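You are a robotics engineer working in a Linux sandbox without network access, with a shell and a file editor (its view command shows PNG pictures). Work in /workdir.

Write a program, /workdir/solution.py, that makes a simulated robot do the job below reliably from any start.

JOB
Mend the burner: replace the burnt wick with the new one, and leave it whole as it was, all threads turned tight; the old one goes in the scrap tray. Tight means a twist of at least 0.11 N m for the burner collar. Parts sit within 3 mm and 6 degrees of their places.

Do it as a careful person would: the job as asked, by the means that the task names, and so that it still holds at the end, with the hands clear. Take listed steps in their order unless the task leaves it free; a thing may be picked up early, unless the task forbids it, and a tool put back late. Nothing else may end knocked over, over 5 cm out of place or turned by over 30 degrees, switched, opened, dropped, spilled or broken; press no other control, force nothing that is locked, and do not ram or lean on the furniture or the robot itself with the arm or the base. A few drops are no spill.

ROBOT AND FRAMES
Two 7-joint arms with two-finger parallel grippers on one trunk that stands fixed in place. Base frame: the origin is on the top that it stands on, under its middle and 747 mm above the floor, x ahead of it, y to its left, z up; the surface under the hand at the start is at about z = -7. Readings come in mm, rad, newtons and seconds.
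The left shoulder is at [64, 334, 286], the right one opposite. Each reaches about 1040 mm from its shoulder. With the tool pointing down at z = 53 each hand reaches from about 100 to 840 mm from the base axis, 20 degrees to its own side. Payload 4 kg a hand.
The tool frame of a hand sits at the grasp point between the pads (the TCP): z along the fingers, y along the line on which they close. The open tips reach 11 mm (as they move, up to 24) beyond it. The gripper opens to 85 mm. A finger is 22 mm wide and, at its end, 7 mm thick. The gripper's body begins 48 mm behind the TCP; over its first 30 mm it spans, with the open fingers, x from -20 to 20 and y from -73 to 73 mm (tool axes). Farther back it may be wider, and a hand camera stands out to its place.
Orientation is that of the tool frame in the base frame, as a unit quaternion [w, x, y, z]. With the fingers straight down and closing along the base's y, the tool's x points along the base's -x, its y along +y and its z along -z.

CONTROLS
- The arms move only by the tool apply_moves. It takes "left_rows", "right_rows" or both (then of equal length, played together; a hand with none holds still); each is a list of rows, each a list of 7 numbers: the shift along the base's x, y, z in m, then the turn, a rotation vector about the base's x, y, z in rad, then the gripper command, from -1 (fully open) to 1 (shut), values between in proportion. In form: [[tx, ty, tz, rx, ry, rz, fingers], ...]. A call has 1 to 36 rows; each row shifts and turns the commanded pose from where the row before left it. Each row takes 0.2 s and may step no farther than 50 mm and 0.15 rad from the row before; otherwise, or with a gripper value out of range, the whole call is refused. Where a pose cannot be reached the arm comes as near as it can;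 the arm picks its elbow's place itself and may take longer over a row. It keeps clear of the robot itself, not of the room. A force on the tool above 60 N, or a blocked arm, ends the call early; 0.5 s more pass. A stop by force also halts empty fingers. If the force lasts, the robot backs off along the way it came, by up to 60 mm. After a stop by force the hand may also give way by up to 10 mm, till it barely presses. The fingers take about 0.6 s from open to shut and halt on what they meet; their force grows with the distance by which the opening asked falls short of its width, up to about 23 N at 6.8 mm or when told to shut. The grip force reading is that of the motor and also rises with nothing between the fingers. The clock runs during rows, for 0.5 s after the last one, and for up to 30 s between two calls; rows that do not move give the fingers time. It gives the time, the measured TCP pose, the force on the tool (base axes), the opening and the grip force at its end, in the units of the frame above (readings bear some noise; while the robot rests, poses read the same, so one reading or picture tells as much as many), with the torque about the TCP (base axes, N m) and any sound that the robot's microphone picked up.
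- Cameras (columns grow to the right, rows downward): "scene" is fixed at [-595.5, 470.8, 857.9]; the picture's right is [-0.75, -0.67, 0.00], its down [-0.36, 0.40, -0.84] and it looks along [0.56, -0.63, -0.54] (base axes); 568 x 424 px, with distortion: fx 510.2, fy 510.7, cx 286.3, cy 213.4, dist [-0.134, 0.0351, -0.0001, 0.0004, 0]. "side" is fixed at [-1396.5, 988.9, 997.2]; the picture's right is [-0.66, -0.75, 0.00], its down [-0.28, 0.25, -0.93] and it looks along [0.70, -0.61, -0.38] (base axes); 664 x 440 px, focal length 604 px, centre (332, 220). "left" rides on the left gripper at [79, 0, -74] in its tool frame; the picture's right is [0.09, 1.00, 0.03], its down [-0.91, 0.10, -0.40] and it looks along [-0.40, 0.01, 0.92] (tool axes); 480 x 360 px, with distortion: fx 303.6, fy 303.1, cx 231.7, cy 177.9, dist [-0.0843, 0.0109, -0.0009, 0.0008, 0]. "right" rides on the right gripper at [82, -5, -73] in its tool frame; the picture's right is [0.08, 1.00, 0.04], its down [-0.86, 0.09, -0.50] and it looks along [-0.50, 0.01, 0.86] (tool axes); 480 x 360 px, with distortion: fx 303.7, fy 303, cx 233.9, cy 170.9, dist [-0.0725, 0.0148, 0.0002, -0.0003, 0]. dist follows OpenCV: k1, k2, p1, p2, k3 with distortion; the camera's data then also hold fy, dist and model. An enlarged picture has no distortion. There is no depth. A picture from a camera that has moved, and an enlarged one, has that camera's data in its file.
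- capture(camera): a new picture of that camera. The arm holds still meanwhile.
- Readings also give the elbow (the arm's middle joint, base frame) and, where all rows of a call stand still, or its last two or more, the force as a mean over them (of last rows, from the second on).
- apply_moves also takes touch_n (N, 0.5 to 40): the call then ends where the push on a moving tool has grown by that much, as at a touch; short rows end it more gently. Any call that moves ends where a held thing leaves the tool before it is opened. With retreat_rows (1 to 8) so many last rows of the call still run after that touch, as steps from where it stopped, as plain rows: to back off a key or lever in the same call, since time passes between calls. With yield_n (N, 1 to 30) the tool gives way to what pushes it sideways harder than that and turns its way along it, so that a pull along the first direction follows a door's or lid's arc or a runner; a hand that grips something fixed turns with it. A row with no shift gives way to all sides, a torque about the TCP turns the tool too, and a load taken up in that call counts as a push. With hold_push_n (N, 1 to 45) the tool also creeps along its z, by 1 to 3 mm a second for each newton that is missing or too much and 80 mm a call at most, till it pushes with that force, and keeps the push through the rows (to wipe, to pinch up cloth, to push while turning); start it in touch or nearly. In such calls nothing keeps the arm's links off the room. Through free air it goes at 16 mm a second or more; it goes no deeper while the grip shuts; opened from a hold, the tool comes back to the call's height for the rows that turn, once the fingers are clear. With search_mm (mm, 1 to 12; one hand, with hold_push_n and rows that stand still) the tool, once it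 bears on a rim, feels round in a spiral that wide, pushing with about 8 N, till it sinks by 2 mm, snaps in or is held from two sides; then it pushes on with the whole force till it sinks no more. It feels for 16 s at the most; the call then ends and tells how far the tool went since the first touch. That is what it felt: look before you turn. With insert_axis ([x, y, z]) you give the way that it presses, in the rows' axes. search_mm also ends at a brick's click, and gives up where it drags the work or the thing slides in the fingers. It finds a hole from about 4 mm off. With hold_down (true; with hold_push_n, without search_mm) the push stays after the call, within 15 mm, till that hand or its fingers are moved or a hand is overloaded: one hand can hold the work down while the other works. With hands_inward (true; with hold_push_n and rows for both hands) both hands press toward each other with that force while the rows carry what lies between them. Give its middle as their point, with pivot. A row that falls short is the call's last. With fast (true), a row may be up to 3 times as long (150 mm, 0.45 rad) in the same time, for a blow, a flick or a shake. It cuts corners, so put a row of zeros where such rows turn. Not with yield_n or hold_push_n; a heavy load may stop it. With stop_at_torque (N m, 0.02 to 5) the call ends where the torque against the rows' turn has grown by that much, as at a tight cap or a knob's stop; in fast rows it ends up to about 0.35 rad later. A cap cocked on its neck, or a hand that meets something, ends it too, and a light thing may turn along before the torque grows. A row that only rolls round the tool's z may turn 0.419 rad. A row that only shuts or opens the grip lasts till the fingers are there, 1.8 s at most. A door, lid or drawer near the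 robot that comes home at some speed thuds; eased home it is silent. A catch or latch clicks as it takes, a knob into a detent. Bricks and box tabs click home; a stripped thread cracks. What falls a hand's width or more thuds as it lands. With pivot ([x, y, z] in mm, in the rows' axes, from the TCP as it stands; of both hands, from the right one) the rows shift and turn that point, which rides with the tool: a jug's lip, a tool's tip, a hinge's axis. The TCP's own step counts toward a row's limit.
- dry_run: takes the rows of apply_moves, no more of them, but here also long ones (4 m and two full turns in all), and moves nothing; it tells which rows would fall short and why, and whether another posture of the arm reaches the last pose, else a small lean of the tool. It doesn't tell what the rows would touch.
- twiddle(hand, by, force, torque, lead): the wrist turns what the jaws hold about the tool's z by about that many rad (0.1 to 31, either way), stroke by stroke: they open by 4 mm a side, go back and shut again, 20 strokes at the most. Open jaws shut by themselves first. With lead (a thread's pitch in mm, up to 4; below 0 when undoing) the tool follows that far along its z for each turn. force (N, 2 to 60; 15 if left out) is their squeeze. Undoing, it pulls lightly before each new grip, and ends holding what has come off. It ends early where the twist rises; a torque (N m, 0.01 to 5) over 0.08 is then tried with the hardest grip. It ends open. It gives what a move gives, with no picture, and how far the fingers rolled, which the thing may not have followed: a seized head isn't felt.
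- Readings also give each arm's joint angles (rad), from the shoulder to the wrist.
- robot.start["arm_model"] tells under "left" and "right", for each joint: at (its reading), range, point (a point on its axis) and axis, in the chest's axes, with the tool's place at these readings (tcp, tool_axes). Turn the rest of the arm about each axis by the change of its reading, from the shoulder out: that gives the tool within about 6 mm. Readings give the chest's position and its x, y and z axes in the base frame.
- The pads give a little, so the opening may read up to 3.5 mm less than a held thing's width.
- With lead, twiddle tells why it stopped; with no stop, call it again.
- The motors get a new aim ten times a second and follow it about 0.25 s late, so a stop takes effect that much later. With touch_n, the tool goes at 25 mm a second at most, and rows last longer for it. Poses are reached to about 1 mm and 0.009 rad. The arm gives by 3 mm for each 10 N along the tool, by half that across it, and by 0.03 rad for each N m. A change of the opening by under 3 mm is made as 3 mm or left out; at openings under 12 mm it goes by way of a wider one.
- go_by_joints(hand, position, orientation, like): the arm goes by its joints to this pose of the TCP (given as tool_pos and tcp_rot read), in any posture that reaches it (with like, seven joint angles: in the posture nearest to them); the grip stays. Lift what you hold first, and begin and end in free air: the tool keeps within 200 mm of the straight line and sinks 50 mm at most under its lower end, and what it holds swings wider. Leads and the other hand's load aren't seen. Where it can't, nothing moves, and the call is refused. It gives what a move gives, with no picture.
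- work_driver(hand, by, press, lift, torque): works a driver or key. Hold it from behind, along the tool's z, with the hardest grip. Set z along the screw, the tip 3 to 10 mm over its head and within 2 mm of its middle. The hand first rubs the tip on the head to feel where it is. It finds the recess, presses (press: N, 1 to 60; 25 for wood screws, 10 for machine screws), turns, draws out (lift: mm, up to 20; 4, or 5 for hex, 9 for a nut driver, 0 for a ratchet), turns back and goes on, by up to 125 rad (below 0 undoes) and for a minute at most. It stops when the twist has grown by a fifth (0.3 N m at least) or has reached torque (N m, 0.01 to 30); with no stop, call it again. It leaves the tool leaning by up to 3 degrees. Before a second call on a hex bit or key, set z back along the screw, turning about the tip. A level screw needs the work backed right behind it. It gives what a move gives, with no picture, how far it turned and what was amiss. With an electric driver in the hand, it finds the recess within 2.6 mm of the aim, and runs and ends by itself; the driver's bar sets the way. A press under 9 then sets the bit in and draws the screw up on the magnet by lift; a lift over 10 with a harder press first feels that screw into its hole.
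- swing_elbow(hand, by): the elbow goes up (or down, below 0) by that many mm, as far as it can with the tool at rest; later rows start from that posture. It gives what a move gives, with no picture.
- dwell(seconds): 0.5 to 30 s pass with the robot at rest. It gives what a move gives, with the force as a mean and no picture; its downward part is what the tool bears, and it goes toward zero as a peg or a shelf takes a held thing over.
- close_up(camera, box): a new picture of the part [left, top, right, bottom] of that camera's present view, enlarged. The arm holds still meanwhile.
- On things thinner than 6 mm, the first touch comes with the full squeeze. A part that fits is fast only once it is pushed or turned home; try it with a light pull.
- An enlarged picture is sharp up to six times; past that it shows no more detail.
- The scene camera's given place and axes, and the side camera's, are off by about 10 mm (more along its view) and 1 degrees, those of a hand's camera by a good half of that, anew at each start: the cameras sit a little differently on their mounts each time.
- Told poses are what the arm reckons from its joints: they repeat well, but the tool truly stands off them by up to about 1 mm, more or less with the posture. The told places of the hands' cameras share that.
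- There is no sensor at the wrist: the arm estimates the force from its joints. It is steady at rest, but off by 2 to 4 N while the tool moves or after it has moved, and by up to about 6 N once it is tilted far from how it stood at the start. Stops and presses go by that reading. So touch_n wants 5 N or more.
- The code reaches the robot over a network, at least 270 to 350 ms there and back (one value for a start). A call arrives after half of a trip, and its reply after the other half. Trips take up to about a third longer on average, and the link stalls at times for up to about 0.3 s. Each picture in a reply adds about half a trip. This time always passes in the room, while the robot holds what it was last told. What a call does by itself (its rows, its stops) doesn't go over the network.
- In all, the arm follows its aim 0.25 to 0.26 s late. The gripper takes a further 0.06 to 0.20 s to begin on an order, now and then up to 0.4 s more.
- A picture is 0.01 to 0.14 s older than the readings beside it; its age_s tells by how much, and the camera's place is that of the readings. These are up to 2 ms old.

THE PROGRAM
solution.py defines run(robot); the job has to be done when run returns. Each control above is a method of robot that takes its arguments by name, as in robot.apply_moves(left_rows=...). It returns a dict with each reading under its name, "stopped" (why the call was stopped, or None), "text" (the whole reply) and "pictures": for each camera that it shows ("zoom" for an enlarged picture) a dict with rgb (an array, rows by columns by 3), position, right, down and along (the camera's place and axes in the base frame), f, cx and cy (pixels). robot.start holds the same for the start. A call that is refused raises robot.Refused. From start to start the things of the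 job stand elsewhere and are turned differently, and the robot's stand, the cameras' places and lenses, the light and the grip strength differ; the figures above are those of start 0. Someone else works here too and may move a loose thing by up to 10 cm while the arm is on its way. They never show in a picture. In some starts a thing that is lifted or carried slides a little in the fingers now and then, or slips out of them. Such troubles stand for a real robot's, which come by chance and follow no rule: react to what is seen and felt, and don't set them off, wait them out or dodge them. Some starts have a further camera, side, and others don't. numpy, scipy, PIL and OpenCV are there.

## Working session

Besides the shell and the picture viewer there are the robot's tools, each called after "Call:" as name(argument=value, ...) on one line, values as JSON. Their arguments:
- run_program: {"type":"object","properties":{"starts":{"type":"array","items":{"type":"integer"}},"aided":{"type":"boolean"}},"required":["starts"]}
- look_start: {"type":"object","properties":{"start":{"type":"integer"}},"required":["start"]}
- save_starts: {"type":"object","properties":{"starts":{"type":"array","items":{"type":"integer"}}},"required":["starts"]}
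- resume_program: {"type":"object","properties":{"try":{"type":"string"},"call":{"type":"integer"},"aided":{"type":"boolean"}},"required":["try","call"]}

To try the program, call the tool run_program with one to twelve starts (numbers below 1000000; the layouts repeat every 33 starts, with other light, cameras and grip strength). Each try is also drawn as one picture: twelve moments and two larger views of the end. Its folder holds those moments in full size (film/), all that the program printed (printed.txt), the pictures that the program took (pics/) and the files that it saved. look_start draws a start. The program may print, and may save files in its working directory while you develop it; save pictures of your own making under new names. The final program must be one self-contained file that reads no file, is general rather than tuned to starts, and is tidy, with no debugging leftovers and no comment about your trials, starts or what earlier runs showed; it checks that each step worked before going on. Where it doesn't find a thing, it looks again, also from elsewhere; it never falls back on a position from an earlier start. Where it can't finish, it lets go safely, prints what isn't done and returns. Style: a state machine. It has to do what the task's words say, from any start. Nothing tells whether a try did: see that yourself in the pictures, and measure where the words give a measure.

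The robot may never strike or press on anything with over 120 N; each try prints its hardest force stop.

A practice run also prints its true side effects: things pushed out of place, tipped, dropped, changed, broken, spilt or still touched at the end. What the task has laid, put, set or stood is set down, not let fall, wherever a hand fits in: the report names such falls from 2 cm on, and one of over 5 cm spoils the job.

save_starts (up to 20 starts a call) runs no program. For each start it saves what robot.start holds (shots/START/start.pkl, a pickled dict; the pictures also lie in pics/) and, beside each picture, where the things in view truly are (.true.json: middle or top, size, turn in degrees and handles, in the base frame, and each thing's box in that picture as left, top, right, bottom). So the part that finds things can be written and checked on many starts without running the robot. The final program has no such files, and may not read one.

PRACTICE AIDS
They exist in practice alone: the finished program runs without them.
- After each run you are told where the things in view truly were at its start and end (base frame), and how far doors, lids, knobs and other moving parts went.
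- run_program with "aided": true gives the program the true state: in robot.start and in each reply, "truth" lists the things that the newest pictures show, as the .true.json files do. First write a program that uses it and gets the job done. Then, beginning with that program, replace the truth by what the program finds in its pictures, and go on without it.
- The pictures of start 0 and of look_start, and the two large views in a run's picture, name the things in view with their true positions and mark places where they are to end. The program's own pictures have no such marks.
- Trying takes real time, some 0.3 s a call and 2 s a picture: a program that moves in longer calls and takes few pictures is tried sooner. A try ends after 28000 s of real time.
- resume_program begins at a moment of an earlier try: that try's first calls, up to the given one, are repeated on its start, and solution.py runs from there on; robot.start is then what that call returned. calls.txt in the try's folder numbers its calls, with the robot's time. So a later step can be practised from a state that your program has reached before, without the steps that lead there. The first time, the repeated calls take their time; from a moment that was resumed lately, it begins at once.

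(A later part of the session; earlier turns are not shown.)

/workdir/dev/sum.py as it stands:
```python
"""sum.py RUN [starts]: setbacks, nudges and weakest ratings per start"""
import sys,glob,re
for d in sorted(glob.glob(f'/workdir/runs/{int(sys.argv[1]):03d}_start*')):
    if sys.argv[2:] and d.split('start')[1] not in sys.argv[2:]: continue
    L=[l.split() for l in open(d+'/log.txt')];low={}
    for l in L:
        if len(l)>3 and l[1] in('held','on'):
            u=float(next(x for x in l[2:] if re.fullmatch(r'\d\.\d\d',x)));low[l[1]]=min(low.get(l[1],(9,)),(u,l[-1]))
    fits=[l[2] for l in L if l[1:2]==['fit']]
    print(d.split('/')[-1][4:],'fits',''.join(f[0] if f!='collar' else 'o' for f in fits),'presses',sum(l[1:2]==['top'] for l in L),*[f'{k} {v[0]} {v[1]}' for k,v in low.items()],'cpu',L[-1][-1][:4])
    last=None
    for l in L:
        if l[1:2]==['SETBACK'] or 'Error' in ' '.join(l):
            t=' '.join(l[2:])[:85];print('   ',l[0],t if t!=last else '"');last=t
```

```bash
cd /workdir && cat dev/src/g_bench.py
```

```text
# ---------------------------------------------------------------- finding things on the bench

WHOLE = ("jar", "old wick", "collar", "guard", "cap")
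STATIONS = [(290, y) for y in (100, -130, -360, -590)]
MORE_STATIONS = [(250, 330), (0, 150), (0, -150), (20, -560), (200, -800), (500, -750), (520, -450), (500, -150),
                 (500, 200), (150, -200), (250, -450), (150, 560), (-220, -200), (-220, 200)]
# The TCP's distance from the burner and its shift to the side, the tool's pitch and its azimuth.
VIEWS_ALL_ROUND = [(190, 0, 0, -2.1), (190, 0, 0, 0), (190, 0, 0, 2.1),
                   (95, 0, 0, 2.1), (95, 0, 0, 0), (95, 0, 0, -2.1),
                   (140, 70, 0, -1), (140, -70, 0, -1), (140, 0, 0.4, 1), (140, 0, -0.4, 1.8)]


class Tray(collections.namedtuple("Tray", "middle azimuth length width table_red")):
    """The red scrap tray, and how red the table round it is."""

    def depth(self, points):
        """How far inside the rim the points lie."""
        local = np.abs((points - self.middle) @ rot_z(self.azimuth))
        return np.minimum(self.length / 2 - local[..., 0], self.width / 2 - local[..., 1])

    def spheres(self):
        corners = np.array([[1, 1, -1], [1, -1, -1], [-1, -1, -1], [-1, 1, -1]]) * [self.length / 2, self.width / 2, 4]
        corners = self.middle + corners @ rot_z(self.azimuth).T
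        return np.vstack([beads(corners[k - 1], corners[k], 5, 16) for k in range(4)])


def trays_in(view, height):
    """The red rectangles of a tray's size in the view, taking their rim to be at this height."""
    red = view.tint("red", 1)
    for level in (0.55, 0.45, 0.65):
        mask = cv2.morphologyEx(np.uint8(red > level), cv2.MORPH_OPEN, np.ones((2, 2)))
        for contour in cv2.findContours(mask, cv2.RETR_EXTERNAL, cv2.CHAIN_APPROX_SIMPLE)[0]:
            rim = view.at_height(contour[:, 0], height)
            middle, sides, angle = cv2.minAreaRect(np.float32(rim[:, :2]))
            (short, long), middle = sorted(sides), np.r_[middle, height]
            area = cv2.contourArea(cv2.convexHull(np.float32(rim[:, :2])))
            if 85 < short < 145 and 110 < long < 200 and area > 0.85 * short * long:
                table_red = np.median(view.sample(red, rim + 15 * unit(rim - middle)))
                yield Tray(middle, np.radians(angle + 90 * (sides[0] < sides[1])), long, short, table_red)


def bare_places(view, grid, known):
    """The places of a 4 mm grid where the view shows bare table. Those that are known do lie on the table."""
    seen = view.sees(grid)
    known = known & seen
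    if known.sum() < 200:
        return np.zeros((0, 3))
    colour = np.log(cv2.GaussianBlur(view.rgb + np.float32(5), (0, 0), 1.5))
    edges = view.sample(norm(np.hypot(*np.gradient(colour, axis=(0, 1)))), grid)
    odd = view.sample(colour, grid) - np.median(view.sample(colour, grid[known]), axis=0)
    bare = seen & (edges < 0.022 + np.median(edges[known])) & (norm(odd - 0.85 * odd.mean(2, keepdims=True)) < 0.16)
    patches, _ = ndimage.label(ndimage.distance_transform_edt(np.pad(bare, 1))[1:-1, 1:-1] > 9)
    return grid[(patches > 0) & np.isin(patches, patches[known])]


def lettering(view, jar):
    """For each degree round the jar, how much of the two lines of its label the view shows centred there."""
    ring = np.array([heading(angle) for angle in np.radians(np.arange(360))])
    wall = jar.origin + jar.scale * (29.7 * ring + np.arange(12, 41)[:, None, None] * UP)
    grey = cv2.remap(np.log(view.rgb[..., 1] + np.float32(5)), np.float32(view.project(wall)), None, cv2.INTER_LINEAR)
    strokes = np.abs(ndimage.gaussian_filter(grey, (1, 1.2), (0, 2), mode=("nearest", "wrap")))
    strokes = ndimage.uniform_filter1d(strokes, 9, mode="wrap")
    text = np.minimum(strokes[6:12].mean(0), strokes[17:23].mean(0)) - 1.5 * strokes[[0, 1, -2, -1]].mean(0)
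    seen = ramp((unit((view.pos - wall[0]) * [1, 1, 0]) * ring).sum(1), 0.25, 0.55) * view.sees(wall[[6, 22]]).all(0)
    return ndimage.uniform_filter1d(seen * (2 * ramp(text, 0, 0.008) - 1), 70, mode="wrap")


def looks_burnt(view, wick):
    """A burnt wick is brown with a black tip; a new one is white all over."""
    rod, tip = (np.log(np.median(view.sample(view.rgb, wick.place(heights[:, None] * UP)), axis=0) + 5.0)
                for heights in (np.arange(20, 55), np.arange(94, 98)))
    return rod[0] - rod[2] + 0.3 * (rod[0] - tip[0]) > 0.58


def looks_reversed(view, solid):
    """Whether the guard or the collar is the other way round: its air holes, or its wide bore, are at its foot."""
    def colours(radius, angles, height):
        ring = np.array([heading(azimuth_of(eye) + angle) for angle in angles])
        return np.log(view.sample(view.rgb, solid.place(radius * ring + height * UP)) + 5.0)

    eye = solid.local(view.pos)
    if "guard" in solid.parts:
        wall = colours(24.45, np.linspace(-0.9, 0.9, 50), np.arange(59.5, 92)[:, None, None])
        holes = norm(wall - np.median(wall, axis=0)).mean(1)
        return holes[-12:-5].sum() > holes[5:12].sum()
    from_top = eye[2] > solid.top
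    face = colours(np.arange(5.5, 14.6, 0.5)[:, None, None], AZIMUTHS, solid.top if from_top else solid.foot)
    edges = np.median(norm(face[2:] - face[:-2]), axis=1)
    return (edges[10:].max() > edges[:4].max()) == from_top


class Bench:
    """What is known of the things on the table, and the ways to find them.

    The burner, with whatever parts are on it, is the thing named "jar". A part off it goes by its own name.
    """

    def __init__(self, robot):
        self.room = Room()
        self.arms = [Arm(robot, name, self.room) for name in ("left", "right")]
        self.feet = [np.zeros(3)] + [arm.chain.foot for arm in self.arms]
        self.top = Area(np.array([[*foot, 55] for foot in self.feet]))
        self.scale = 0.96
        self.things = {}
        self.upside_down = set()
        self.tray = None
        self.label = 0.0
        self.bare = np.zeros((0, 3))

    @property
    def arm(self):
        """The arm at work; the other one stands parked."""
        return self.arms[0]

    @property
    def burner(self):
        return self.things["jar"]

    def use(self, arm):
        if arm is not self.arm:
            self.arm.park()
            self.arms.reverse()

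    def note(self, solid):
        name, points = solid.parts[0], self.room.points
        self.things[name], self.room.solids[name] = solid, solid.spheres()
        self.room.set_points(points[room_between(dots(points), solid.spheres()) > (16 if self.arm.calibrated else 40)])

    def note_tray(self, tray):
        self.tray, self.room.solids["tray"], points = tray, tray.spheres(), self.room.points
        self.room.set_points(points[(tray.depth(points) < -15) | (points[:, 2] > tray.middle[2] + 45)])

    def forget(self, name):
        self.things.pop(name, None)
        self.room.solids.pop(name, None)

    def floor(self, point):
        return self.room.table + (3.5 if self.tray and self.tray.depth(point) > 0 else 0)

    def resting(self, parts, point, azimuth=0.0, lying=False, lean=0.0):
        """The parts as they stand, lie or lean on the table or in the tray, with their middle over the point."""
        tilt = lying * (np.pi / 2 - 0.134 * (TUBES[parts[0]] is WICK) + lean)
        solid = Solid(parts, point, self.scale, rot_z(azimuth) @ rot_y(-tilt))
        solid = solid.moved(point - solid.middle)
        return solid.moved((self.floor(solid.at(solid.foot if lean < 0 else 75)) - solid.lowest) * UP)

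    def settled(self, solid):
        """The solid as it would come to rest about there. A wick that lies across the tray's rim leans on it."""
        if solid.upright:
            return self.resting(solid.parts, solid.middle)
        heights, lean = np.arange(16, 95), 0.0
        while True:
            rest = self.resting(solid.parts, solid.middle, azimuth_of(-solid.axis), True, lean)
            axis = rest.place(heights[:, None] * UP)
            over = np.flatnonzero(np.diff(self.tray.depth(axis) > 2)) if self.tray and rest.is_wick else []
            if not len(over) or axis[over[0], 2] > self.tray.middle[2] + 3 or abs(lean) > 0.7:
                return rest
            lean += 0.02 if heights[over[0]] < 70 else -0.02

    def ways_to_rest(self, parts, point):
        count = {"jar": 0, "cap": 24, "guard": 15, "collar": 15}.get(parts[0], 45)
        lying = [self.resting(parts, point, 2 * np.pi * k / count, lying=True) for k in range(count)]
        return lying + [self.resting(parts, point)] * (TUBES[parts[0]] is not WICK)

    # ---- looking from above

    def scan(self, point, distances, azimuths=AZIMUTHS[::2]):
        """Take three pictures side by side from above the point, and learn from them what stands there."""
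        options = list(itertools.product(distances, azimuths, (0, 0.2, -0.2, 0.45, -0.45)))
        costs = [abs(distance - distances[0]) / 60 + 6 * abs(lean) for distance, _, lean in options]
        for arm in self.arms:
            poses = [(d / 15, *arm.viewing(point, d, azimuth, arm.plumb + lean)) for d, azimuth, lean in options]
            routes = [[(pos + step * way, tool) for way in (LEVEL[0], 0, LEVEL[1])] for step, pos, tool in poses]
            choice = arm.choose(routes, costs, arm.shape())
            if choice or len(arm.load):
                break
        if not choice:
            raise OutOfReach("there is no way to look at [%.0f, %.0f]" % tuple(point[:2]))
        route, distance, views = routes[choice[0]], options[choice[0]][0], []
        self.use(arm)
        arm.travel(choice[1], route[0])
        for pose in route:
            arm.move(*pose)
            views.append(arm.look())
        self.take_in(views[1], stereo_points(views[1], views[::2]), point, distance)
        if arm.calibrated:
            self.note_tray(self.tray)
            self.note_bare_table(views[1], point)
        return views[1]

    def take_in(self, view, points, centre, distance):
        room, exact = self.room, self.arm.calibrated
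        points = points[(points[:, 2] > -40) & (points[:, 2] < 340)]
        points = points[np.unique(np.round(points / 5), axis=0, return_index=True)[1]]
        room.indoors.widen(dots(points - 30 * unit(points - centre)))
        points = points[points[:, 2] > room.table + (8 + 0.02 * distance if exact else 40)]
        points = points[room_between(dots(points), np.vstack([MAST, *room.solids.values()])) > (16 if exact else 25)]
        outdated = (norm(room.points - centre) < 0.4 * distance) & view.sees(room.points) & exact
        room.set_points(np.vstack([room.points[~outdated], points]))
        seen = view.sees(room.cells + UP * np.minimum(room.unseen, distance / 3)[..., None])
        seen |= apart(room.cells, centre) < 0.25 * distance
        room.unseen[seen] = np.minimum(room.unseen[seen], 0 if exact else 45)

    def note_bare_table(self, view, centre):
        line = np.arange(-300, 301, 4.0)
        grid = np.r_[centre[:2] // 4 * 4, self.room.table] + np.stack(np.meshgrid(line, line, [0.0]), -1)[:, :, 0]
        known = (self.top.depth(grid) > 0) | (cKDTree(self.bare).query(grid, distance_upper_bound=3)[0] < 3)
        for foot in self.feet:
            known &= apart(grid, foot) > 90
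        found = bare_places(view, grid, known & (self.tray.depth(grid) < -10))
        self.bare = np.unique(np.vstack([self.bare, found]), axis=0)

    # ---- telling a thing in a picture

    def sight(self, view, shapes, radius):
        """The best placings of the shapes in the view, each with a rating from 0 to 1."""
        others = [thing for name, thing in self.things.items()
                  if name != shapes[0].parts[0] and apart(thing.middle, shapes[0].middle) < radius + 120]
        wide, points, found = radius > 50, self.room.points, []
        screen = points[wide & (points[:, 2] > max(shape.at(shape.top)[2] for shape in shapes) + 45)]
        for shape in search(view, shapes, radius, 8 if wide else 5, screen=screen):
            turns = [] if shape.upright else [0.2 * UP] + [0.1 * np.cross(shape.axis, UP)] * shape.leans
            free = freedom(10 * LEVEL, turns, 0 if self.arm.calibrated else 0.06)
            solid, support = fit(shape, [view], free, others=others, in_view=0.8)
            if all(apart(solid.middle, other.middle) > 15 or abs(solid.lowest - other.lowest) > 8 for other in others):
                faults, weights = colour_faults(view, solid, others)
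                colour = np.exp(-faults @ weights) if wide else 1 - (faults.mean() + faults.max()) / 8
                found.append((support * colour, solid))
        return sorted(found, key=lambda entry: -entry[0])

    def examine(self, guess, radius, other_guesses=(), ends=(0,)):
        """Look closely, from where the hand is, for a thing within the radius of a guess. Gives it and the view."""
        view, found = self.arm.look_closely(guess, 3 + radius / 2 + radius * bool(other_guesses)), [(0, None)]
        turns = [0] if guess.upright else [end + turn for end in ends for turn in np.linspace(-0.2, 0.2, 5)]
        sizes = [guess.scale] if self.arm.calibrated else np.arange(0.8, 1.2, 0.04)
        for one in (guess, *other_guesses):
            shapes = [one.moved(0, rot_z(turn), growth=size / one.scale) for size in sizes for turn in turns]
            found += self.sight(view, shapes, radius)
        rating, solid = max(found, key=lambda entry: entry[0])
        trace("examine", view, solid or guess, rating)
        return solid if rating > (0.27 if "jar" in guess.parts else 0.37) else None, view

    def gaps_in_red(self, view, name):
        """Guesses at a wick that lies in the tray or leans on its rim, from the gap that it leaves in the red."""
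        line, tray = np.arange(-110, 111, 1.5), self.tray
        grid = tray.middle + np.stack(np.meshgrid(line, line, [-8.0]), -1).reshape(-1, 3)
        grid = grid[(tray.depth(grid) > 3) & (view.sample(view.tint("red", 1), grid) < tray.table_red + 0.22)]
        for other in self.things.values():
            if other.parts[0] != name:
                grid = grid[view.sees(grid, [other]) & (room_between(dots(grid), other.spheres()) > 10)]
        grid = grid[cKDTree(grid).query_ball_point(grid, 5, return_length=True) > 10]
        if len(grid) < 15:
            return []
        centre = np.median(grid, axis=0)
        way = np.linalg.svd(grid - centre, full_matrices=False)[2][0]
        return [self.resting([name], centre + shift * way, azimuth_of(end * way), lying=True)
                for shift in (0, -25, 25) for end in (-1, 1)]

    def guesses(self, view, parts, centre, radius):
        """For each thing in a wide view that might be these parts, a list of guesses at how they rest."""
        if TUBES[parts[0]] is WICK and self.arm.calibrated:
            yield self.gaps_in_red(view, parts[0])
        for rating, guess in self.sight(view, self.ways_to_rest(parts, centre), radius)[:4]:
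            yield [guess] * int(rating > 0.04)
        if parts[0] in self.things and apart(self.things[parts[0]].middle, centre) < 1:
            yield [self.things[parts[0]].made_of(*parts)]

    def spot(self, view, parts, centre, radius):
        """Search a wide view for a thing; what looks like it is then examined. Gives the thing or None."""
        has_twin = TUBES[parts[0]] is WICK and {"old wick", "new wick"} <= set(self.things)
        for guesses in filter(None, self.guesses(view, parts, centre, radius)):
            first, *rest = map(self.settled, guesses)
            solid, close_view = self.examine(first, 25, rest, AZIMUTHS[::6 if parts[0] == "guard" else 12])
            if solid and (not has_twin or looks_burnt(close_view, solid) == (parts[0] == "old wick")):
                return self.settled(solid)
        return None

    def follow(self, name, radius=10):
        """Make sure, from where the hand is, that a thing is still about where it was, and note just where."""
        solid, view = self.examine(self.things[name], radius)
        if solid is None:
            raise Setback("the %s is not where it was" % name)
        self.note(solid)
        return view

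    def tell_ends(self, name):
        """Look at the guard or the collar aslant, to learn which of its ends is the foot."""
        arm, solid = self.arm, self.things[name]
        options = list(itertools.product((180, 240, 310), AZIMUTHS, (0, 0.4, -0.3, -0.6)))
        poses = [arm.viewing(solid.middle, *option) for option in options]
        slants = [abs(abs(tool @ arm.gaze @ solid.axis) - 0.75) for _, tool in poses]
        arm.begin([[pose] for pose in poses], 15 * np.array(slants) + np.array(options)[:, 0] / 100)
        is_reversed = looks_reversed(self.follow(name), self.things[name])
        trace("ends", name, is_reversed)
        self.upside_down.discard(name)
        if is_reversed and solid.upright:
            self.upside_down.add(name)
        elif is_reversed:
            self.note(self.things[name].moved(0, rot_z(np.pi)))

    def on_burner(self, name, views):
        """The part as it sits or hangs on the burner in these views, or None if it is not there."""
        rest, seated = [self.burner.without(name)], self.burner.made_of(name)
        leans = [np.eye(3)] + [rot(lean * heading(a)) for lean in (0.12, 0.26, 0.42) for a in AZIMUTHS[::3]]
        shapes = [seated.moved(height * UP, lean) for height in (0, 4, 9, 16, 24, 34) for lean in leans]
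        free = freedom(2 * np.eye(3), 0.04 * LEVEL)
        solid, support = fit(seated, views, free, (1.2, 0.8, 0.6), rest)
        for shape in [seated.moved(3 * UP)] + [s for view in views for s in search(view, shapes, 12, 6, others=rest)]:
            rival = fit(shape, views, free, others=rest)
            if rival[1] > support + 0.08:
                solid, support = rival
        trace("on", views[-1], solid, support, solid.middle - seated.middle, angle_between(solid.axis, UP), seated)
        return solid if support > 0.5 else None

    def find_label(self, least):
        """Note the azimuth of the jar's label, which tells how the jar is turned. False if too little of it is seen."""
        arm, options = self.arm, list(itertools.product(AZIMUTHS, (230, 300, 370), (-0.2, -0.45)))
        routes = [[arm.viewing(self.burner.at(35) + 20 * heading(a), far, a, pitch)] for a, far, pitch in options]
        for wish in self.label + np.array([0, -1, 1, -2, 2]) * 0.4 * np.pi:
            try:
                arm.begin(routes, [5 * abs(wrap(a - wish)) + far / 70 - pitch for a, far, pitch in options])
            except OutOfReach:
                continue
            score = lettering(self.follow("jar"), self.burner)
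            trace("label", score)
            if score.max() > 0.3:
                self.label = np.radians(score.argmax())
            if score.max() > least:
                return True
        return False

    # ---- searching

    def views_round(self, centre):
        """Views from above, first of this place and then of ever farther ones."""
        stations = sorted((np.r_[station, 0] for station in STATIONS + MORE_STATIONS), key=lambda s: apart(s, centre))
        places = [(centre, 330), (centre, 480)] + [(centre + 130 * heading(a), 400) for a in AZIMUTHS[::6]]
        for place, distance in places + [(station, 500) for station in stations]:
            place = np.r_[place[:2], self.room.table]
            try:
                yield place, self.scan(place, (distance, distance + 70, distance + 140, distance - 50))
            except OutOfReach:
                continue

    def locate(self, name, *other_makes):
        """Find a thing again, wherever it has got to. It may by now be made of other parts."""
        old = self.things[name]
        for place, view in self.views_round(old.middle):
            for parts in (old.parts, *other_makes):
                solid = self.spot(view, parts, place, norm(view.pos - place))
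                if solid and apart(solid.middle, place) > 60:
                    next(self.views_round(solid.middle), None)
                    solid = self.examine(solid, 25)[0]
                if solid:
                    self.note(solid)
                    if name in ("guard", "collar"):
                        self.tell_ends(name)
                    return
        raise Setback("the %s is nowhere to be seen" % name)

    def locate_tray(self):
        for place, view in self.views_round(self.tray.middle):
            for tray in trays_in(view, self.room.table + 25):
                self.note_tray(tray)
                if apart(self.tray.middle, place) > 60:
                    next(self.views_round(self.tray.middle), None)
                return
        raise Setback("the scrap tray is nowhere to be seen")

    def survey(self):
        """Look the bench over till the burner, the new wick and the tray are known."""
        for station in STATIONS + MORE_STATIONS:
            missing = [parts for parts in (WHOLE, ("new wick",)) if parts[0] not in self.things]
            if station not in STATIONS and not missing and self.tray:
                break
            place = np.r_[station, self.room.table]
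            try:
                view = self.scan(place, (600, 540, 480), AZIMUTHS[6::12] if station in STATIONS else AZIMUTHS[::2])
            except OutOfReach:
                continue
            for parts in missing:
                if solid := self.spot(view, parts, place, 650):
                    self.note(solid)
            self.tray = self.tray or next(trays_in(view, self.room.table + 25), None)
        else:
            raise Setback("the burner, the new wick and the tray were not all found")
        self.top.widen(np.array([[*self.burner.origin, 40], [*self.things["new wick"].middle, 20],
                                 [*self.tray.middle, 55]]))

    def calibrate(self):
        """Learn how this arm's camera sits, and the burner's true place and size, from views all round it."""
        arm, views, solids, pitches = self.arm, [], [], []
        first = not self.arms[1].calibrated
        towards = azimuth_of(self.burner.origin - arm.chain.foot)
        for height, aside, tilt, wish in VIEWS_ALL_ROUND:
            usual = np.median(pitches) if tilt and pitches else 0
            leans = [pitch for pitch in (0, 0.4, -0.4, 0.8, -0.8) if abs(pitch - usual) >= 0.8 * abs(tilt)]
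            options, routes, costs = list(itertools.product(AZIMUTHS, (0, 50, 110), leans)), [], []
            for azimuth, farther, pitch in options:
                tool = tool_down(azimuth, pitch)
                routes.append([(self.burner.at(55) + tool @ [0, aside, -height - farther], tool)])
                costs.append(3 * abs(wrap(azimuth - towards - wish)) + farther / 25 + 6 * abs(pitch - usual - tilt))
            try:
                _, _, pitch = options[arm.begin(routes, costs)]
            except OutOfReach:
                continue
            solid, view = self.examine(self.burner, 42)
            if solid:
                views.append(view)
                solids.append(solid)
                pitches.append(pitch)
                if first:
                    self.note(self.resting(self.burner.parts, np.mean([s.middle for s in solids], axis=0)))
            elif not views:
                break
        if len(views) < 7 or np.ptp(pitches) < 0.3:
            raise Setback("the burner was not seen well enough to measure it")
        mount, burner, error = calibrate(views, solids, self.burner, 20 if first else 1.5)
        trace("calibrate", mount, burner, error)
        if error > 0.7:
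            raise Setback("the views of the burner disagree")
        arm.mount, arm.calibrated = mount, True
        if first:
            self.room.table, self.scale = burner.origin[2], burner.scale
            self.note(burner)

    def look_about(self):
        """Look at what is still unseen near the things of the job, so that the hands may pass there."""
        room, places = self.room, [self.tray.middle] + [thing.middle for thing in self.things.values()]
        distance = np.min([apart(room.cells, place) for place in places], axis=0)
        wanted = distance < 290
        while (wanted := wanted & (room.unseen > 100)).sum() > 3:
            nearest = room.cells[wanted][distance[wanted].argmin()]
            patch = wanted & (apart(room.cells, nearest) < 160)
            wanted &= ~patch
            try:
                self.scan(room.cells[patch].mean(0), (560, 500, 620))
            except OutOfReach:
                continue

    def look_for_room(self):
        self.scan(self.burner.origin, (480, 420, 540))

    def free_spots(self, arms, radius):
        """Bare places near the burner that these arms reach, with room for a part. The best come first, with costs."""
        places = self.bare[(self.tray.depth(self.bare) < 0) & (self.room.unseen_height(self.bare) == 0)]
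        taken = [MAST, *(solid for name, solid in self.room.solids.items() if name != self.arm.name)]
        taken += [beads(thing.at(0), thing.at(170), 15, 8) for name, thing in self.things.items()
                  if not thing.upright and name != "old wick"]
        taken = np.vstack(taken)
        room = room_between(dots(places) * [1, 1, 0, 1], taken[taken[:, 2] < 330] * [1, 1, 0, 1])
        for lowest, more in ((0, 15), (80, -30)):
            points = self.room.points[self.room.points[:, 2] > lowest]
            room = np.minimum(room, cKDTree(points[:, :2]).query(places[:, :2])[0] + more)
        costs = np.abs(apart(places, self.burner.origin) - 100) / 60 + 6 * ramp(room - radius, 40, 5)
        costs += 1.5 * ramp(self.top.depth(places), 20, -130)
        for arm in arms:
            costs += 6 * ramp(np.abs(apart(places, arm.chain.foot) - 470), 170, 240)
        spots = []
        for k in np.argsort(costs):
            if len(spots) == 14 or costs[k] > 6:
                break
            if all(apart(places[k], place) > 25 for place, _ in spots):
                spots.append((places[k], costs[k]))
        return spots
```

```bash
cd /workdir && cat dev/src/a_head.py dev/src/c_room.py dev/src/d_arm.py; cat dev/off.py
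```

```text
"""Mend the spirit burner: change its burnt wick for the new one.

Lengths are in mm and angles in rad, in the base frame unless said otherwise.
"""
import collections
import contextlib
import itertools

import cv2
import numpy as np
from scipy import ndimage
from scipy.spatial import ConvexHull, cKDTree
from scipy.spatial.transform import Rotation

UP = np.array([0.0, 0.0, 1.0])
LEVEL = np.eye(3)[:2]
AZIMUTHS = np.arange(24) * np.pi / 12


class Setback(Exception):
    """A step did not work; the state machine looks again and has another try."""


class Stuck(Setback):
    """A part does not come off."""


class OutOfReach(Setback):
    """The arm has no posture in which it could do the step."""


# ---------------------------------------------------------------- geometry

def unit(v):
    return v / np.maximum(np.linalg.norm(v, axis=-1, keepdims=True), 1e-9)


def norm(v):
    return np.linalg.norm(v, axis=-1)


def apart(a, b):
    """The distance between points as seen from above."""
    return norm((a - b)[..., :2])


def ramp(value, zero, one):
    return np.clip((value - zero) / (one - zero), 0, 1)


def wrap(angle):
    return (angle + np.pi) % (2 * np.pi) - np.pi


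def rot(vector):
    return Rotation.from_rotvec(vector).as_matrix()


def rotvec(matrix):
    return Rotation.from_matrix(matrix).as_rotvec()


def rot_z(a):
    c, s = np.cos(a), np.sin(a)
    return np.array([[c, -s, 0.0], [s, c, 0.0], [0.0, 0.0, 1.0]])


def rot_y(a):
    c, s = np.cos(a), np.sin(a)
    return np.array([[c, 0.0, s], [0.0, 1.0, 0.0], [-s, 0.0, c]])


def heading(azimuth):
    return np.array([np.cos(azimuth), np.sin(azimuth), 0.0])


def azimuth_of(v):
    return np.arctan2(v[1], v[0])


def tool_down(azimuth, pitch=0.0):
    """Fingers down with the camera towards azimuth; pitch swings the fingers that way."""
    return rot_z(azimuth) @ rot_y(-pitch) @ np.diag([1.0, -1.0, -1.0])


# ---------------------------------------------------------------- the surroundings

class Area:
    """A convex area, seen from above."""

    def __init__(self, spheres):
        self.corners = np.zeros((0, 2))
        self.widen(spheres)

    def widen(self, spheres):
        places = spheres[:, None, :2] + spheres[:, None, 3:] * np.array([heading(a)[:2] for a in AZIMUTHS[::2]])
        hull = ConvexHull(np.vstack([self.corners, places.reshape(-1, 2)]))
        self.corners, self.sides = hull.points[hull.vertices], hull.equations

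    def depth(self, points):
        return -(points[..., :2] @ self.sides[:, :2].T + self.sides[:, 2]).max(-1)


class Room:
    """What the arms keep clear of: the table, the walls, known solids, seen points and all that is unseen."""

    CELL, SPAN, TALLEST, AMPLE = 20.0, 1700.0, 310.0, 45.0

    def __init__(self):
        self.table = 0.0
        self.solids = {}
        self.set_points(np.zeros((0, 3)))
        self.indoors = Area(MAST)
        line = np.arange(-self.SPAN, self.SPAN, self.CELL) + self.CELL / 2
        self.cells = np.stack(np.meshgrid(line, line, [0.0], indexing="ij"), -1)[:, :, 0]
        self.unseen = np.full(self.cells.shape[:2], self.TALLEST)

    def set_points(self, points):
        self.points, self.tree = points, cKDTree(points)

    def unseen_height(self, points):
        """How high a thing could stand at these places without having been noticed."""
        index = ((points[..., :2] + self.SPAN) / self.CELL).astype(int)
        return self.unseen[index[..., 0], index[..., 1]]

    def clearance(self, spheres, ignore=()):
        """The room, up to AMPLE, that each sphere has."""
        above = spheres[..., 2] - self.table - self.unseen_height(spheres)
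        room = np.minimum(np.minimum(above, self.indoors.depth(spheres)) - spheres[..., 3], self.AMPLE)
        low = spheres[..., 2] - spheres[..., 3] < self.TALLEST + 2 * self.AMPLE
        near = self.tree.query(spheres[low][:, :3], distance_upper_bound=55 + self.AMPLE)[0]
        room[low] = np.minimum(room[low], near - spheres[low][:, 3])
        solids = [MAST] + [solid for name, solid in self.solids.items() if name not in ignore]
        return np.minimum(room, room_between(spheres, np.vstack(solids)))


# ---------------------------------------------------------------- moving an arm

class Arm:
    """One arm with its gripper and camera. It plans on the other arm standing parked."""

    PARKED = np.array([1.0, -0.33, 0.0, 0.6, 0.0, 0.4, 0.0])

    def __init__(self, robot, name, room):
        self.robot, self.name, self.room = robot, name, room
        self.chain = Chain(robot.start, name)
        self.random = np.random.default_rng(1)
        self.whim = 0.0
        self.load = np.zeros((0, 4))
        self.opening = 85.0
        self.mount, self.calibrated = np.zeros(6), False
        self.read(robot.start)
        self.aim, self.aim_tool = self.pos, self.tool
        self.first_view = View(robot.start["pictures"][name], self)
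        self.eye = (self.first_view.pos - self.pos) @ self.tool
        self.gaze = unit(self.first_view.axes @ [0, -0.15, 1]) @ self.tool
        self.plumb = np.arctan2(-self.gaze[0], self.gaze[2])
        self.own = (name, name + " parked")
        room.solids[name + " column"] = self.chain.column
        room.solids[name + " parked"] = np.hstack(self.chain.spheres(self.PARKED[None], self.shape()))[0]
        room.indoors.widen(np.vstack([room.solids[name] + [0, 0, 0, 15], [*self.chain.foot, 220]]))

    def read(self, reply):
        self.reply = reply
        self.pos = np.array(reply[self.name + "_tool_pos"], float)
        self.tool = Rotation.from_quat(np.roll(reply[self.name + "_tcp_rot"], -1)).as_matrix()
        self.q = np.array(reply[self.name + "_joint angles"], float)
        self.gap = reply[self.name + "_finger_gap"]
        self.room.solids[self.name] = np.hstack(self.chain.spheres(self.q[None], self.shape()))[0]

    def shape(self):
        return np.vstack([HAND, finger_beads(self.gap), self.load])

    def clearance(self, q, shape, ignore=()):
        upper, fore, hand = self.chain.spheres(q, shape)
        room = self.room.clearance(np.hstack([upper[:, 4:], fore, hand]), (*self.own, *ignore))
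        return np.hstack([room, room_between(upper, hand)])

    # ---- straight moves

    def play(self, steps, **options):
        """Play rows of (shift, turn). True if a touch ended them."""
        grip = float(np.clip(1 - 2 * self.opening / 85, -1, 1))
        for first in range(0, len(steps), 36):
            part = np.array(steps[first:first + 36], float)
            rows = [[*(step[:3] / 1000).tolist(), *step[3:].tolist(), grip] for step in part]
            self.read(self.robot.apply_moves(**{self.name + "_rows": rows}, **options))
            stopped = self.reply["stopped"] or ("out of reach" if "out of reach" in self.reply["text"] else "")
            if stopped and "touch_n" in options and "as was asked" in stopped:
                way = unit(part[:, :3].sum(0))
                self.aim = self.aim + way * ((self.pos - self.aim) @ way)
                return True
            if stopped:
                self.halted(stopped)
            self.aim = self.aim + part[:, :3].sum(0)
            self.aim_tool = rot(part[:, 3:].sum(0)) @ self.aim_tool
        return False

    def halted(self, why):
        self.aim, self.aim_tool = self.pos, self.tool
        raise (OutOfReach if why == "out of reach" else Setback)(why)

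    def move(self, pos, tool=None, step=25.0, **options):
        shift = pos - self.aim
        turn = np.zeros(3) if tool is None else rotvec(tool @ self.aim_tool.T)
        count = int(np.ceil(max(norm(shift) / step, norm(turn) / 0.14, 1)))
        return self.play([np.r_[shift, turn] / count] * count, **options)

    def shift(self, by, **options):
        return self.move(self.aim + by, **options)

    def touch_down(self, pos, beyond):
        """Sink till something bears the tool, which should be at pos. A touch higher up counts if it is felt twice."""
        last = np.inf
        while self.move(pos - beyond * UP, step=1, touch_n=5):
            if not pos[2] + 2.5 < self.pos[2] < last - 1.5:
                return True
            last = self.pos[2]
            self.shift(2 * UP)
        return False

    def roll(self, angle, wait=0, step=0.2, **options):
        """Turn about the vertical, after so many rows at rest."""
        count = int(np.ceil(abs(angle) / step))
        self.play([np.zeros(6)] * wait + [np.r_[0, 0, 0, UP * angle / max(count, 1)]] * count, **options)

    def grip(self, opening):
        if abs(opening - self.opening) > 0.5:
            self.opening = opening
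            self.play([np.zeros(6)])

    # ---- choosing a posture, and getting there

    def choose(self, routes, costs, shape, ignore=()):
        """Of routes (lists of poses joined by straight moves), the best one that the arm can follow.

        Gives its index, the posture to begin it in and its whole cost, or None.
        """
        if not routes:
            return None
        ignore = ("left", "right", *self.own, *ignore)
        pos, tool = (np.array([[pose[k] for pose in route] for route in routes]) for k in (0, 1))
        poses = [(pos[:, 0], tool[:, 0])]
        for k in range(1, pos.shape[1]):
            shift, turn = pos[:, k] - pos[:, k - 1], rotvec(tool[:, k] @ tool[:, k - 1].transpose(0, 2, 1))
            count = int(np.ceil(max(norm(shift).max() / 35, norm(turn).max() / 0.3, 1)))
            poses += [(pos[:, k - 1] + shift * part, rot(turn * part) @ tool[:, k - 1])
                      for part in np.linspace(0, 1, count + 1)[1:]]
        room = np.min([self.room.clearance(carried(shape, *pose), ignore) for pose in poses], axis=0)
        costs = np.array(costs, float) + self.whim * self.random.random(len(routes))
        order = [i for i in np.argsort(costs + self.crowding(room)) if room[i].min() > 0]
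        for first in range(0, len(order), 36):
            index = np.repeat(order[first:first + 36], 30)
            q = self.random.uniform(self.chain.low, self.chain.high, (len(index), 7)) * [1, .5, .7, 1, .7, 1, 1]
            q[::30] = self.q
            q, miss = self.chain.solve(q, pos[index, 0], tool[index, 0], 24, keep_off=0.12)
            begin, margin, space = q, np.full(len(q), 0.5), np.full((len(q), 1), Room.AMPLE)
            good = miss < 1e-3
            for pose in poses:
                index, begin, q, margin, space = (a[good] for a in (index, begin, q, margin, space))
                if not len(q):
                    break
                last, (q, miss) = q, self.chain.solve(q, pose[0][index], pose[1][index], 2)
                margin = np.minimum(margin, self.chain.margin(q))
                space = np.minimum(space, self.clearance(q, shape, ignore))
                good = (miss < 0.03) & (margin > 0.08) & (space.min(1) > 0) & (np.abs(q - last).max(1) < 0.5)
            else:
                if good.any():
                    elbow, detour = self.chain.forward(q)[0][:, 3, 2], 0.8 if len(self.load) else 0.12
                    total = (costs[index] + self.crowding(space) + 8 * (0.5 - margin) ** 2
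                             + (np.maximum(600 - elbow, 0) / 200) ** 2 + detour * norm(begin - self.q))
                    best = np.argmin(np.where(good, total, np.inf))
                    return index[best], begin[best], total[best]
        return None

    @staticmethod
    def crowding(room):
        return ((1 - np.clip(room / 25, 0, 1)) ** 2).sum(-1)

    def joint_path(self, goal):
        """Postures that lead to the goal with room to spare, by two random trees."""
        shape = self.shape()
        ends = np.array([self.q, goal])
        at_ends = self.clearance(ends, shape) - 2

        def free(a, b):
            q = np.linspace(a, b, int(np.abs(b - a).max() / 0.05) + 2)
            need = np.minimum((at_ends + 20 * norm(q[:, None] - ends)[..., None]).min(1), 25)
            return (self.clearance(q, shape) >= need).all()

        if free(*ends):
            return list(ends)
        trees = [[[ends[0]]], [[ends[1]]]]
        for turn in range(1500):
            mine, other = trees[turn % 2], trees[1 - turn % 2]
            wish = ends[0] + self.random.random() * (goal - ends[0]) + self.random.normal(0, 0.3 + turn / 500, 7)
            wish = np.clip(wish, self.chain.low + 0.12, self.chain.high - 0.12)
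            branch = min(mine, key=lambda b: norm(b[-1] - wish))
            new = branch[-1] + (wish - branch[-1]) * min(1, self.random.uniform(0.2, 1.5) / norm(wish - branch[-1]))
            if not free(branch[-1], new):
                continue
            mine.append(branch + [new])
            meet = min(other, key=lambda b: norm(b[-1] - new))
            if free(new, meet[-1]):
                rest = (mine[-1] + meet[::-1])[::1 - 2 * (turn % 2)]
                path = [rest[0]]
                while len(rest) > 1:
                    far = next((k for k in range(len(rest) - 1, 1, -1) if free(rest[0], rest[k])), 1)
                    rest = rest[far:]
                    path.append(rest[0])
                return path
        raise OutOfReach("there is no free way for the %s arm" % self.name)

    def travel(self, goal, pose=None):
        """Go by the joints to a posture, in hops that are short enough to keep to the checked path."""
        if pose is not None and np.abs(goal - self.q).max() < 0.06:
            self.move(*pose)
            return
        path = self.joint_path(goal)
        hops = [q for a, b in zip(path, path[1:])
                for q in np.linspace(a, b, int(np.abs(b - a)[:6].max() / 0.8) + 2)[1:]]
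        while hops:
            _, _, (tcp,), (tool,) = self.chain.forward(hops[0][None])
            if pose is not None and len(hops) == 1:
                tcp, tool = pose
            quaternion = np.roll(Rotation.from_matrix(tool).as_quat(), 1)
            try:
                self.read(self.robot.go_by_joints(hand=self.name, position=tcp.tolist(),
                                                  orientation=quaternion.tolist(), like=hops[0].tolist()))
            except self.robot.Refused as refusal:
                if np.abs(hops[0] - self.q).max() < 0.15:
                    raise Setback(str(refusal))
                hops.insert(0, (self.q + hops[0]) / 2)
                continue
            if self.reply["stopped"]:
                self.halted(self.reply["stopped"])
            self.aim, self.aim_tool = tcp, tool
            hops.pop(0)

    def begin(self, routes, costs, shape=None, ignore=()):
        """Go to the start of the best of the routes and give its index."""
        choice = self.choose(routes, costs, self.shape() if shape is None else shape, ignore)
        if choice is None:
            raise OutOfReach("the %s arm has no room or reach for this step" % self.name)
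        self.travel(choice[1], routes[choice[0]][0])
        return choice[0]

    def park(self):
        """Stand upright, out of the other arm's way."""
        if norm(self.chain.forward(self.PARKED[None])[2] - self.pos) > 30:
            self.travel(self.PARKED)

    # ---- looking

    def viewing(self, point, distance, azimuth, pitch):
        """The pose in which the camera has the point in the clear part of its picture."""
        tool = tool_down(azimuth, pitch)
        return point - tool @ (self.eye + distance * self.gaze), tool

    def look(self):
        reply = self.robot.capture(camera=self.name)
        return View(reply["pictures"][self.name], self)

    def look_closely(self, solid, margin):
        """An enlarged picture of the solid's place."""
        camera, spheres = self.first_view, solid.spheres()
        camera.correct(self.mount)
        sides = camera.axes.T[:2] @ camera.tool @ self.tool.T
        points = np.vstack([spheres[:, :3] + (1.2 * spheres[:, 3:] + margin) * side for side in (*sides, *-sides)])
        pixels = camera.project((points - self.pos) @ self.tool @ camera.tool.T + camera.tcp)
        low, high = np.clip([pixels.min(0), pixels.max(0)], 0, camera.size)
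        half = camera.size * np.clip(((high - low) / camera.size).max(), 1 / 6, 1) / 2
        if half[0] > 0.42 * camera.size[0]:
            return self.look()
        middle = np.clip((low + high) / 2, half, camera.size - half)
        box = np.round(np.r_[middle - half, middle + half]).astype(int).tolist()
        return View(self.robot.close_up(camera=self.name, box=box)["pictures"]["zoom"], self)
"""offline helpers: exec the sections, load recordings"""
import glob,pickle,sys,time,os,json
for _f in sorted(glob.glob('/workdir/dev/src/*.py')): exec(compile(open(_f).read(),_f,'exec'))
np.set_printoptions(precision=2,suppress=True,linewidth=220)
class FakeArm:
    def __init__(s,r,h):
        s.name=h;s.pos=np.array(r[h+'_tool_pos'],float);s.tool=Rotation.from_quat(np.roll(r[h+'_tcp_rot'],-1)).as_matrix();s.gap=r[h+'_finger_gap'];s.mount=np.zeros(6)
def calls(d):
    C=pickle.load(open(d+'/record.pkl','rb'))
    files=sorted((f for f in glob.glob(d+'/pics/*.png') if not os.path.basename(f).startswith('000_')),key=lambda f:int(os.path.basename(f).split('_')[0]))
    i=0
    for n,(name,k,r) in enumerate(C):
        if isinstance(r,dict) and r.get('pictures'):
            for c,p in r['pictures'].items():
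                if n==0: p['file']=f'{d}/pics/000_{c}.png'
                else: p['file']=files[i];i+=1;assert p['file'].endswith(c+'.png'),(p['file'],c)
    return C
def views(d):
    out=[];state={};T={}
    for n,(name,k,r) in enumerate(calls(d)):
        if not isinstance(r,dict): continue
        state.update(r)
        for t in r.get('truth') or []: T[t['name']]=t
        if n and r.get('pictures') and k['camera'] in('left','right'):
            p=dict(list(r['pictures'].values())[0]);p['rgb']=cv2.imread(p['file'])[...,::-1]
            v=View(p,FakeArm(state,k['camera']));v.hand=k['camera'];v.zoomed=name=='close_up';v.n=n;v.truth=dict(T);v.state=dict(state);v.file=p['file'];out.append(v)
    return out
def tile(ims,cols,out='/workdir/pics/m1.png'):
    h=max(i.shape[0] for i in ims);w=max(i.shape[1] for i in ims);rows=(len(ims)+cols-1)//cols
    M=np.zeros((h*rows,w*cols,3),np.uint8)
    for k,i in enumerate(ims): M[k//cols*h:k//cols*h+i.shape[0],k%cols*w:k%cols*w+i.shape[1]]=i
    cv2.imwrite(out,M[...,::-1])
def label(im,t,y=12,c=(255,255,0)):
    cv2.putText(im,str(t),(3,y),0,.42,(0,0,0),3);cv2.putText(im,str(t),(3,y),0,.42,c,1);return im
def topmap(P,k=0.5):
    im=np.zeros((int(1100*k),int(1700*k),3),np.uint8);P=P[np.argsort(P[:,2])]
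    u=((700-P[:,1])*k).astype(int);v=((850-P[:,0])*k).astype(int);ok=(u>=0)&(u<im.shape[1])&(v>=0)&(v<im.shape[0])
    col=cv2.applyColorMap((np.sqrt(np.clip(P[:,2]+10,0,330)/330)*255).astype('uint8')[:,None],cv2.COLORMAP_TURBO)[:,0,::-1]
    im[v[ok],u[ok]]=col[ok];return cv2.dilate(im,np.ones((2,2)))
def draw(v,solids,k=1,crop=None,gamma=.7,others=(),t=None,size=None):
    im=(255*(v.rgb/255)**gamma).astype('uint8');o=np.zeros(2)
    if crop:
        c=v.project(solids[0].middle);h=crop*v.f/norm(solids[0].middle-v.pos);k=size/2/h;o=c-h
        im=cv2.warpAffine(im,np.array([[k,0,-k*o[0]],[0,k,-k*o[1]]]),(size,size),flags=cv2.INTER_CUBIC)
    elif k!=1: im=cv2.warpAffine(im,np.array([[k,0,0],[0,k,0.]]),tuple((v.size*k).astype(int)),flags=cv2.INTER_CUBIC)
    for s,col in zip(solids,[(0,255,0),(0,255,255),(255,0,255),(255,255,0)]*9):
        P=s.place(s.outline(v,5*norm(s.middle-v.pos)/v.f/k)[0])
        for p in (v.project(P[v.sees(P,others)])-o)*k:
            x,y=np.round(p).astype(int)
            if 0<=x<im.shape[1] and 0<=y<im.shape[0]: im[y,x]=col
    return label(im,t) if t else im
def true_jar(v,parts=('jar','collar','guard','cap')):
    T=v.truth;z0=T['burner jar']['foot_top_z'][0]
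    S=np.mean([T['burner jar']['size'][2]/70,T['burner jar']['size'][1]/60,T['new wick']['size'][2]/85.7])
    return Solid(parts,np.r_[T['burner jar']['centre'][:2],z0],S)
def trace(*a): pass
def fits(d):
    """the traced fits of a run, each with its view (as corrected then) and solid"""
    V={v.n:v for v in views(d)};F=pickle.load(open(d+'/fits.pkl','rb'))
    for f in F:
        v=f['view']=V[f['call']];v.pos,v.axes=f['pos'],f['axes'];f['solid']=Solid(*f['solid']);f['guess']=f['guess'] and Solid(*f['guess']);f['run']=d
    return {f['pic']:f for f in F}
def job_at(d,n,upto=None):
    """the Job as saved at the STATE of call n (arm readings as of call upto), without a robot"""
    import types
    C=pickle.load(open(d+'/record.pkl','rb'));S=pickle.load(open(f'{d}/s{n:03d}.pkl','rb'));last={}
    for c in C[:(upto or n)+1]:
        if isinstance(c[2],dict): last.update(c[2])
    start=C[0][2]
    for p in start['pictures'].values(): p['rgb']=np.zeros((360,480,3),'uint8')
    job=Job(types.SimpleNamespace(start=start,Refused=KeyError));r=job.room;A={a.name:a for a in job.arms}
    job.arms=[A[a[0]] for a in S['arms']]
    for m,a in zip(job.arms,S['arms']):
        _,m.mount,m.calibrated,m.aim,m.aim_tool,m.opening,m.load=a;m.read(last)
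    vars(job).update(S['plain']);vars(job).update({k:A[v] for k,v in S['armrefs'].items()})
    vars(job.top).update(S['top']);vars(r.indoors).update(S['indoors']);r.table=S['table'];r.set_points(S['points']);r.unseen=S['unseen'].astype(float)
    for t in S['things'].values(): job.note(Solid(*t))
    job.held=S['held'] and Solid(*S['held']);job.tray=S['tray'] and Tray(*S['tray']);return job
def why(job,shape,pos,tool,ignore=()):
    """which obstacle is nearest to the hand in this pose"""
    r=job.room;s=carried(shape,pos[None],tool[None])[0]
    o={'table/unseen':s[:,2]-r.table-r.unseen_height(s)-s[:,3],'wall':r.indoors.depth(s)-s[:,3],'points':r.tree.query(s[:,:3])[0]-s[:,3],'mast':room_between(s,MAST)}
    o.update({k:room_between(s,v) for k,v in r.solids.items() if k not in('left','right',*job.arm.own,*ignore)})
    k=min(o,key=lambda k:o[k].min());i=o[k].argmin()
    return '%s %.0f'%(k,o[k].min())+(' %s'%r.points[r.tree.query(s[i,:3])[1]].round() if k=='points' else '')+' bead%s'%shape[i].round().astype(int).tolist()
def states(d,name=''): return [int(l.split()[0][1:]) for l in open(d+'/log.txt') if 'STATE '+name in l]
def plan_map(job,k=0.5,box=(-250,650,-800,450)):
    r=job.room;H,W=int((box[1]-box[0])*k),int((box[3]-box[2])*k)
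    G=np.stack(np.meshgrid(box[1]-np.arange(H)/k,box[3]-np.arange(W)/k,[0.],indexing='ij'),-1)[:,:,0]
    im=np.zeros((H,W,3),np.uint8);u=r.unseen_height(G);im[u>10]=(45,45,45);im[u>100]=(90,0,90);im[r.indoors.depth(G)<0]=(110,60,0)
    px=lambda p:(int((box[3]-p[1])*k),int((box[1]-p[0])*k))
    for p in job.bare: cv2.circle(im,px(p),1,(0,70,0),-1)
    P=r.points[np.argsort(r.points[:,2])];col=cv2.applyColorMap((np.sqrt(np.clip(P[:,2]+10,0,330)/330)*255).astype('uint8')[:,None],cv2.COLORMAP_TURBO)[:,0,::-1]
    for p,c in zip(P,col): cv2.circle(im,px(p),1,c.tolist(),-1)
    for s in np.vstack([MAST]+[v for n,v in r.solids.items()]):
        if s[2]<200: cv2.circle(im,px(s),int(s[3]*k),(200,200,200),1)
    cv2.polylines(im,[np.array([px(c) for c in job.top.corners])],True,(0,160,160));return im
def angle_between(a,b): return np.arctan2(norm(np.cross(a,b)),a@b)
```

```bash
cd /workdir && python dev/sum.py 043; ls runs | tail -8; cat dev/from.sh; grep -n "HARNESS\|DROP\|STATE put_new\|STATE put_collar" runs/043_start67/log.txt | cut -c1-200
```

```text
start67 fits nogc presses 3 held 0.58 d43 on 0.74 d107 cpu 177.
    #306 HARNESS collar the left arm has no room or reach for this step
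    #343 HARNESS guard the left arm has no room or reach for this step
start72 fits nogc presses 5 held 0.64 d68 on 0.81 d72 cpu 215.
    #371 HARNESS collar the right arm has no room or reach for this step
    #432 HARNESS guard the right arm has no room or reach for this step
start80 fits noooooooooooooooooooooooooooooooooooooooooooooooooooooooooooooooooooooooooooooooooooooooooooooooooooooooooooooooooooooo presses 0 held 0.56 d48 on 0.73 d56 cpu 239.
    #510 HARNESS guard the left arm has no room or reach for this step
    #580 put_collar_on the collar does not sit in its place
    #732 put_collar_on the collar would not go into its place
    #885 "
    #1038 "
    #1194 "
    #1350 "
    #1504 "
start82 fits nogc presses 1 held 0.58 d54 on 0.79 d105 cpu 164.
    #428 HARNESS collar the fingers did not get the collar
    #482 HARNESS guard the left arm has no room or reach for this step
start86 fits nogc presses 1 held 0.59 d47 on 0.71 d51 cpu 204.
    #296 HARNESS collar the left arm has no room or reach for this step
    #340 HARNESS guard the left arm has no room or reach for this step
start90 fits nogc presses 1 held 0.7 d43 on 0.71 d47 cpu 171.
    #307 HARNESS collar the left arm has no room or reach for this step
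    #365 HARNESS guard the left arm has no room or reach for this step
041_start102
042_start102
043_start67
043_start72
043_start80
043_start82
043_start86
043_start90
#!/bin/sh
# from.sh RUN START PATTERN N : N traced lines from the first match on
grep '^#' /workdir/runs/$(printf %03d $1)_start$2/log.txt | grep -m1 -A${4:-20} "$3" | sed 's/  */ /g; s/\[ /[/g; s/\. / /g; s/\.]/]/g; s/ tilt 0\/0//' | cut -c1-150
80:#269 STATE put_new_wick_in left t 575.4 cpu 99
93:#306  SETBACK HARNESS collar the left arm has no room or reach for this step
94:#306  DROP collar flip
103:#343  SETBACK HARNESS guard the left arm has no room or reach for this step
104:#343  DROP guard flip
110:#370 STATE put_collar_on left t 791.9 cpu 129
```

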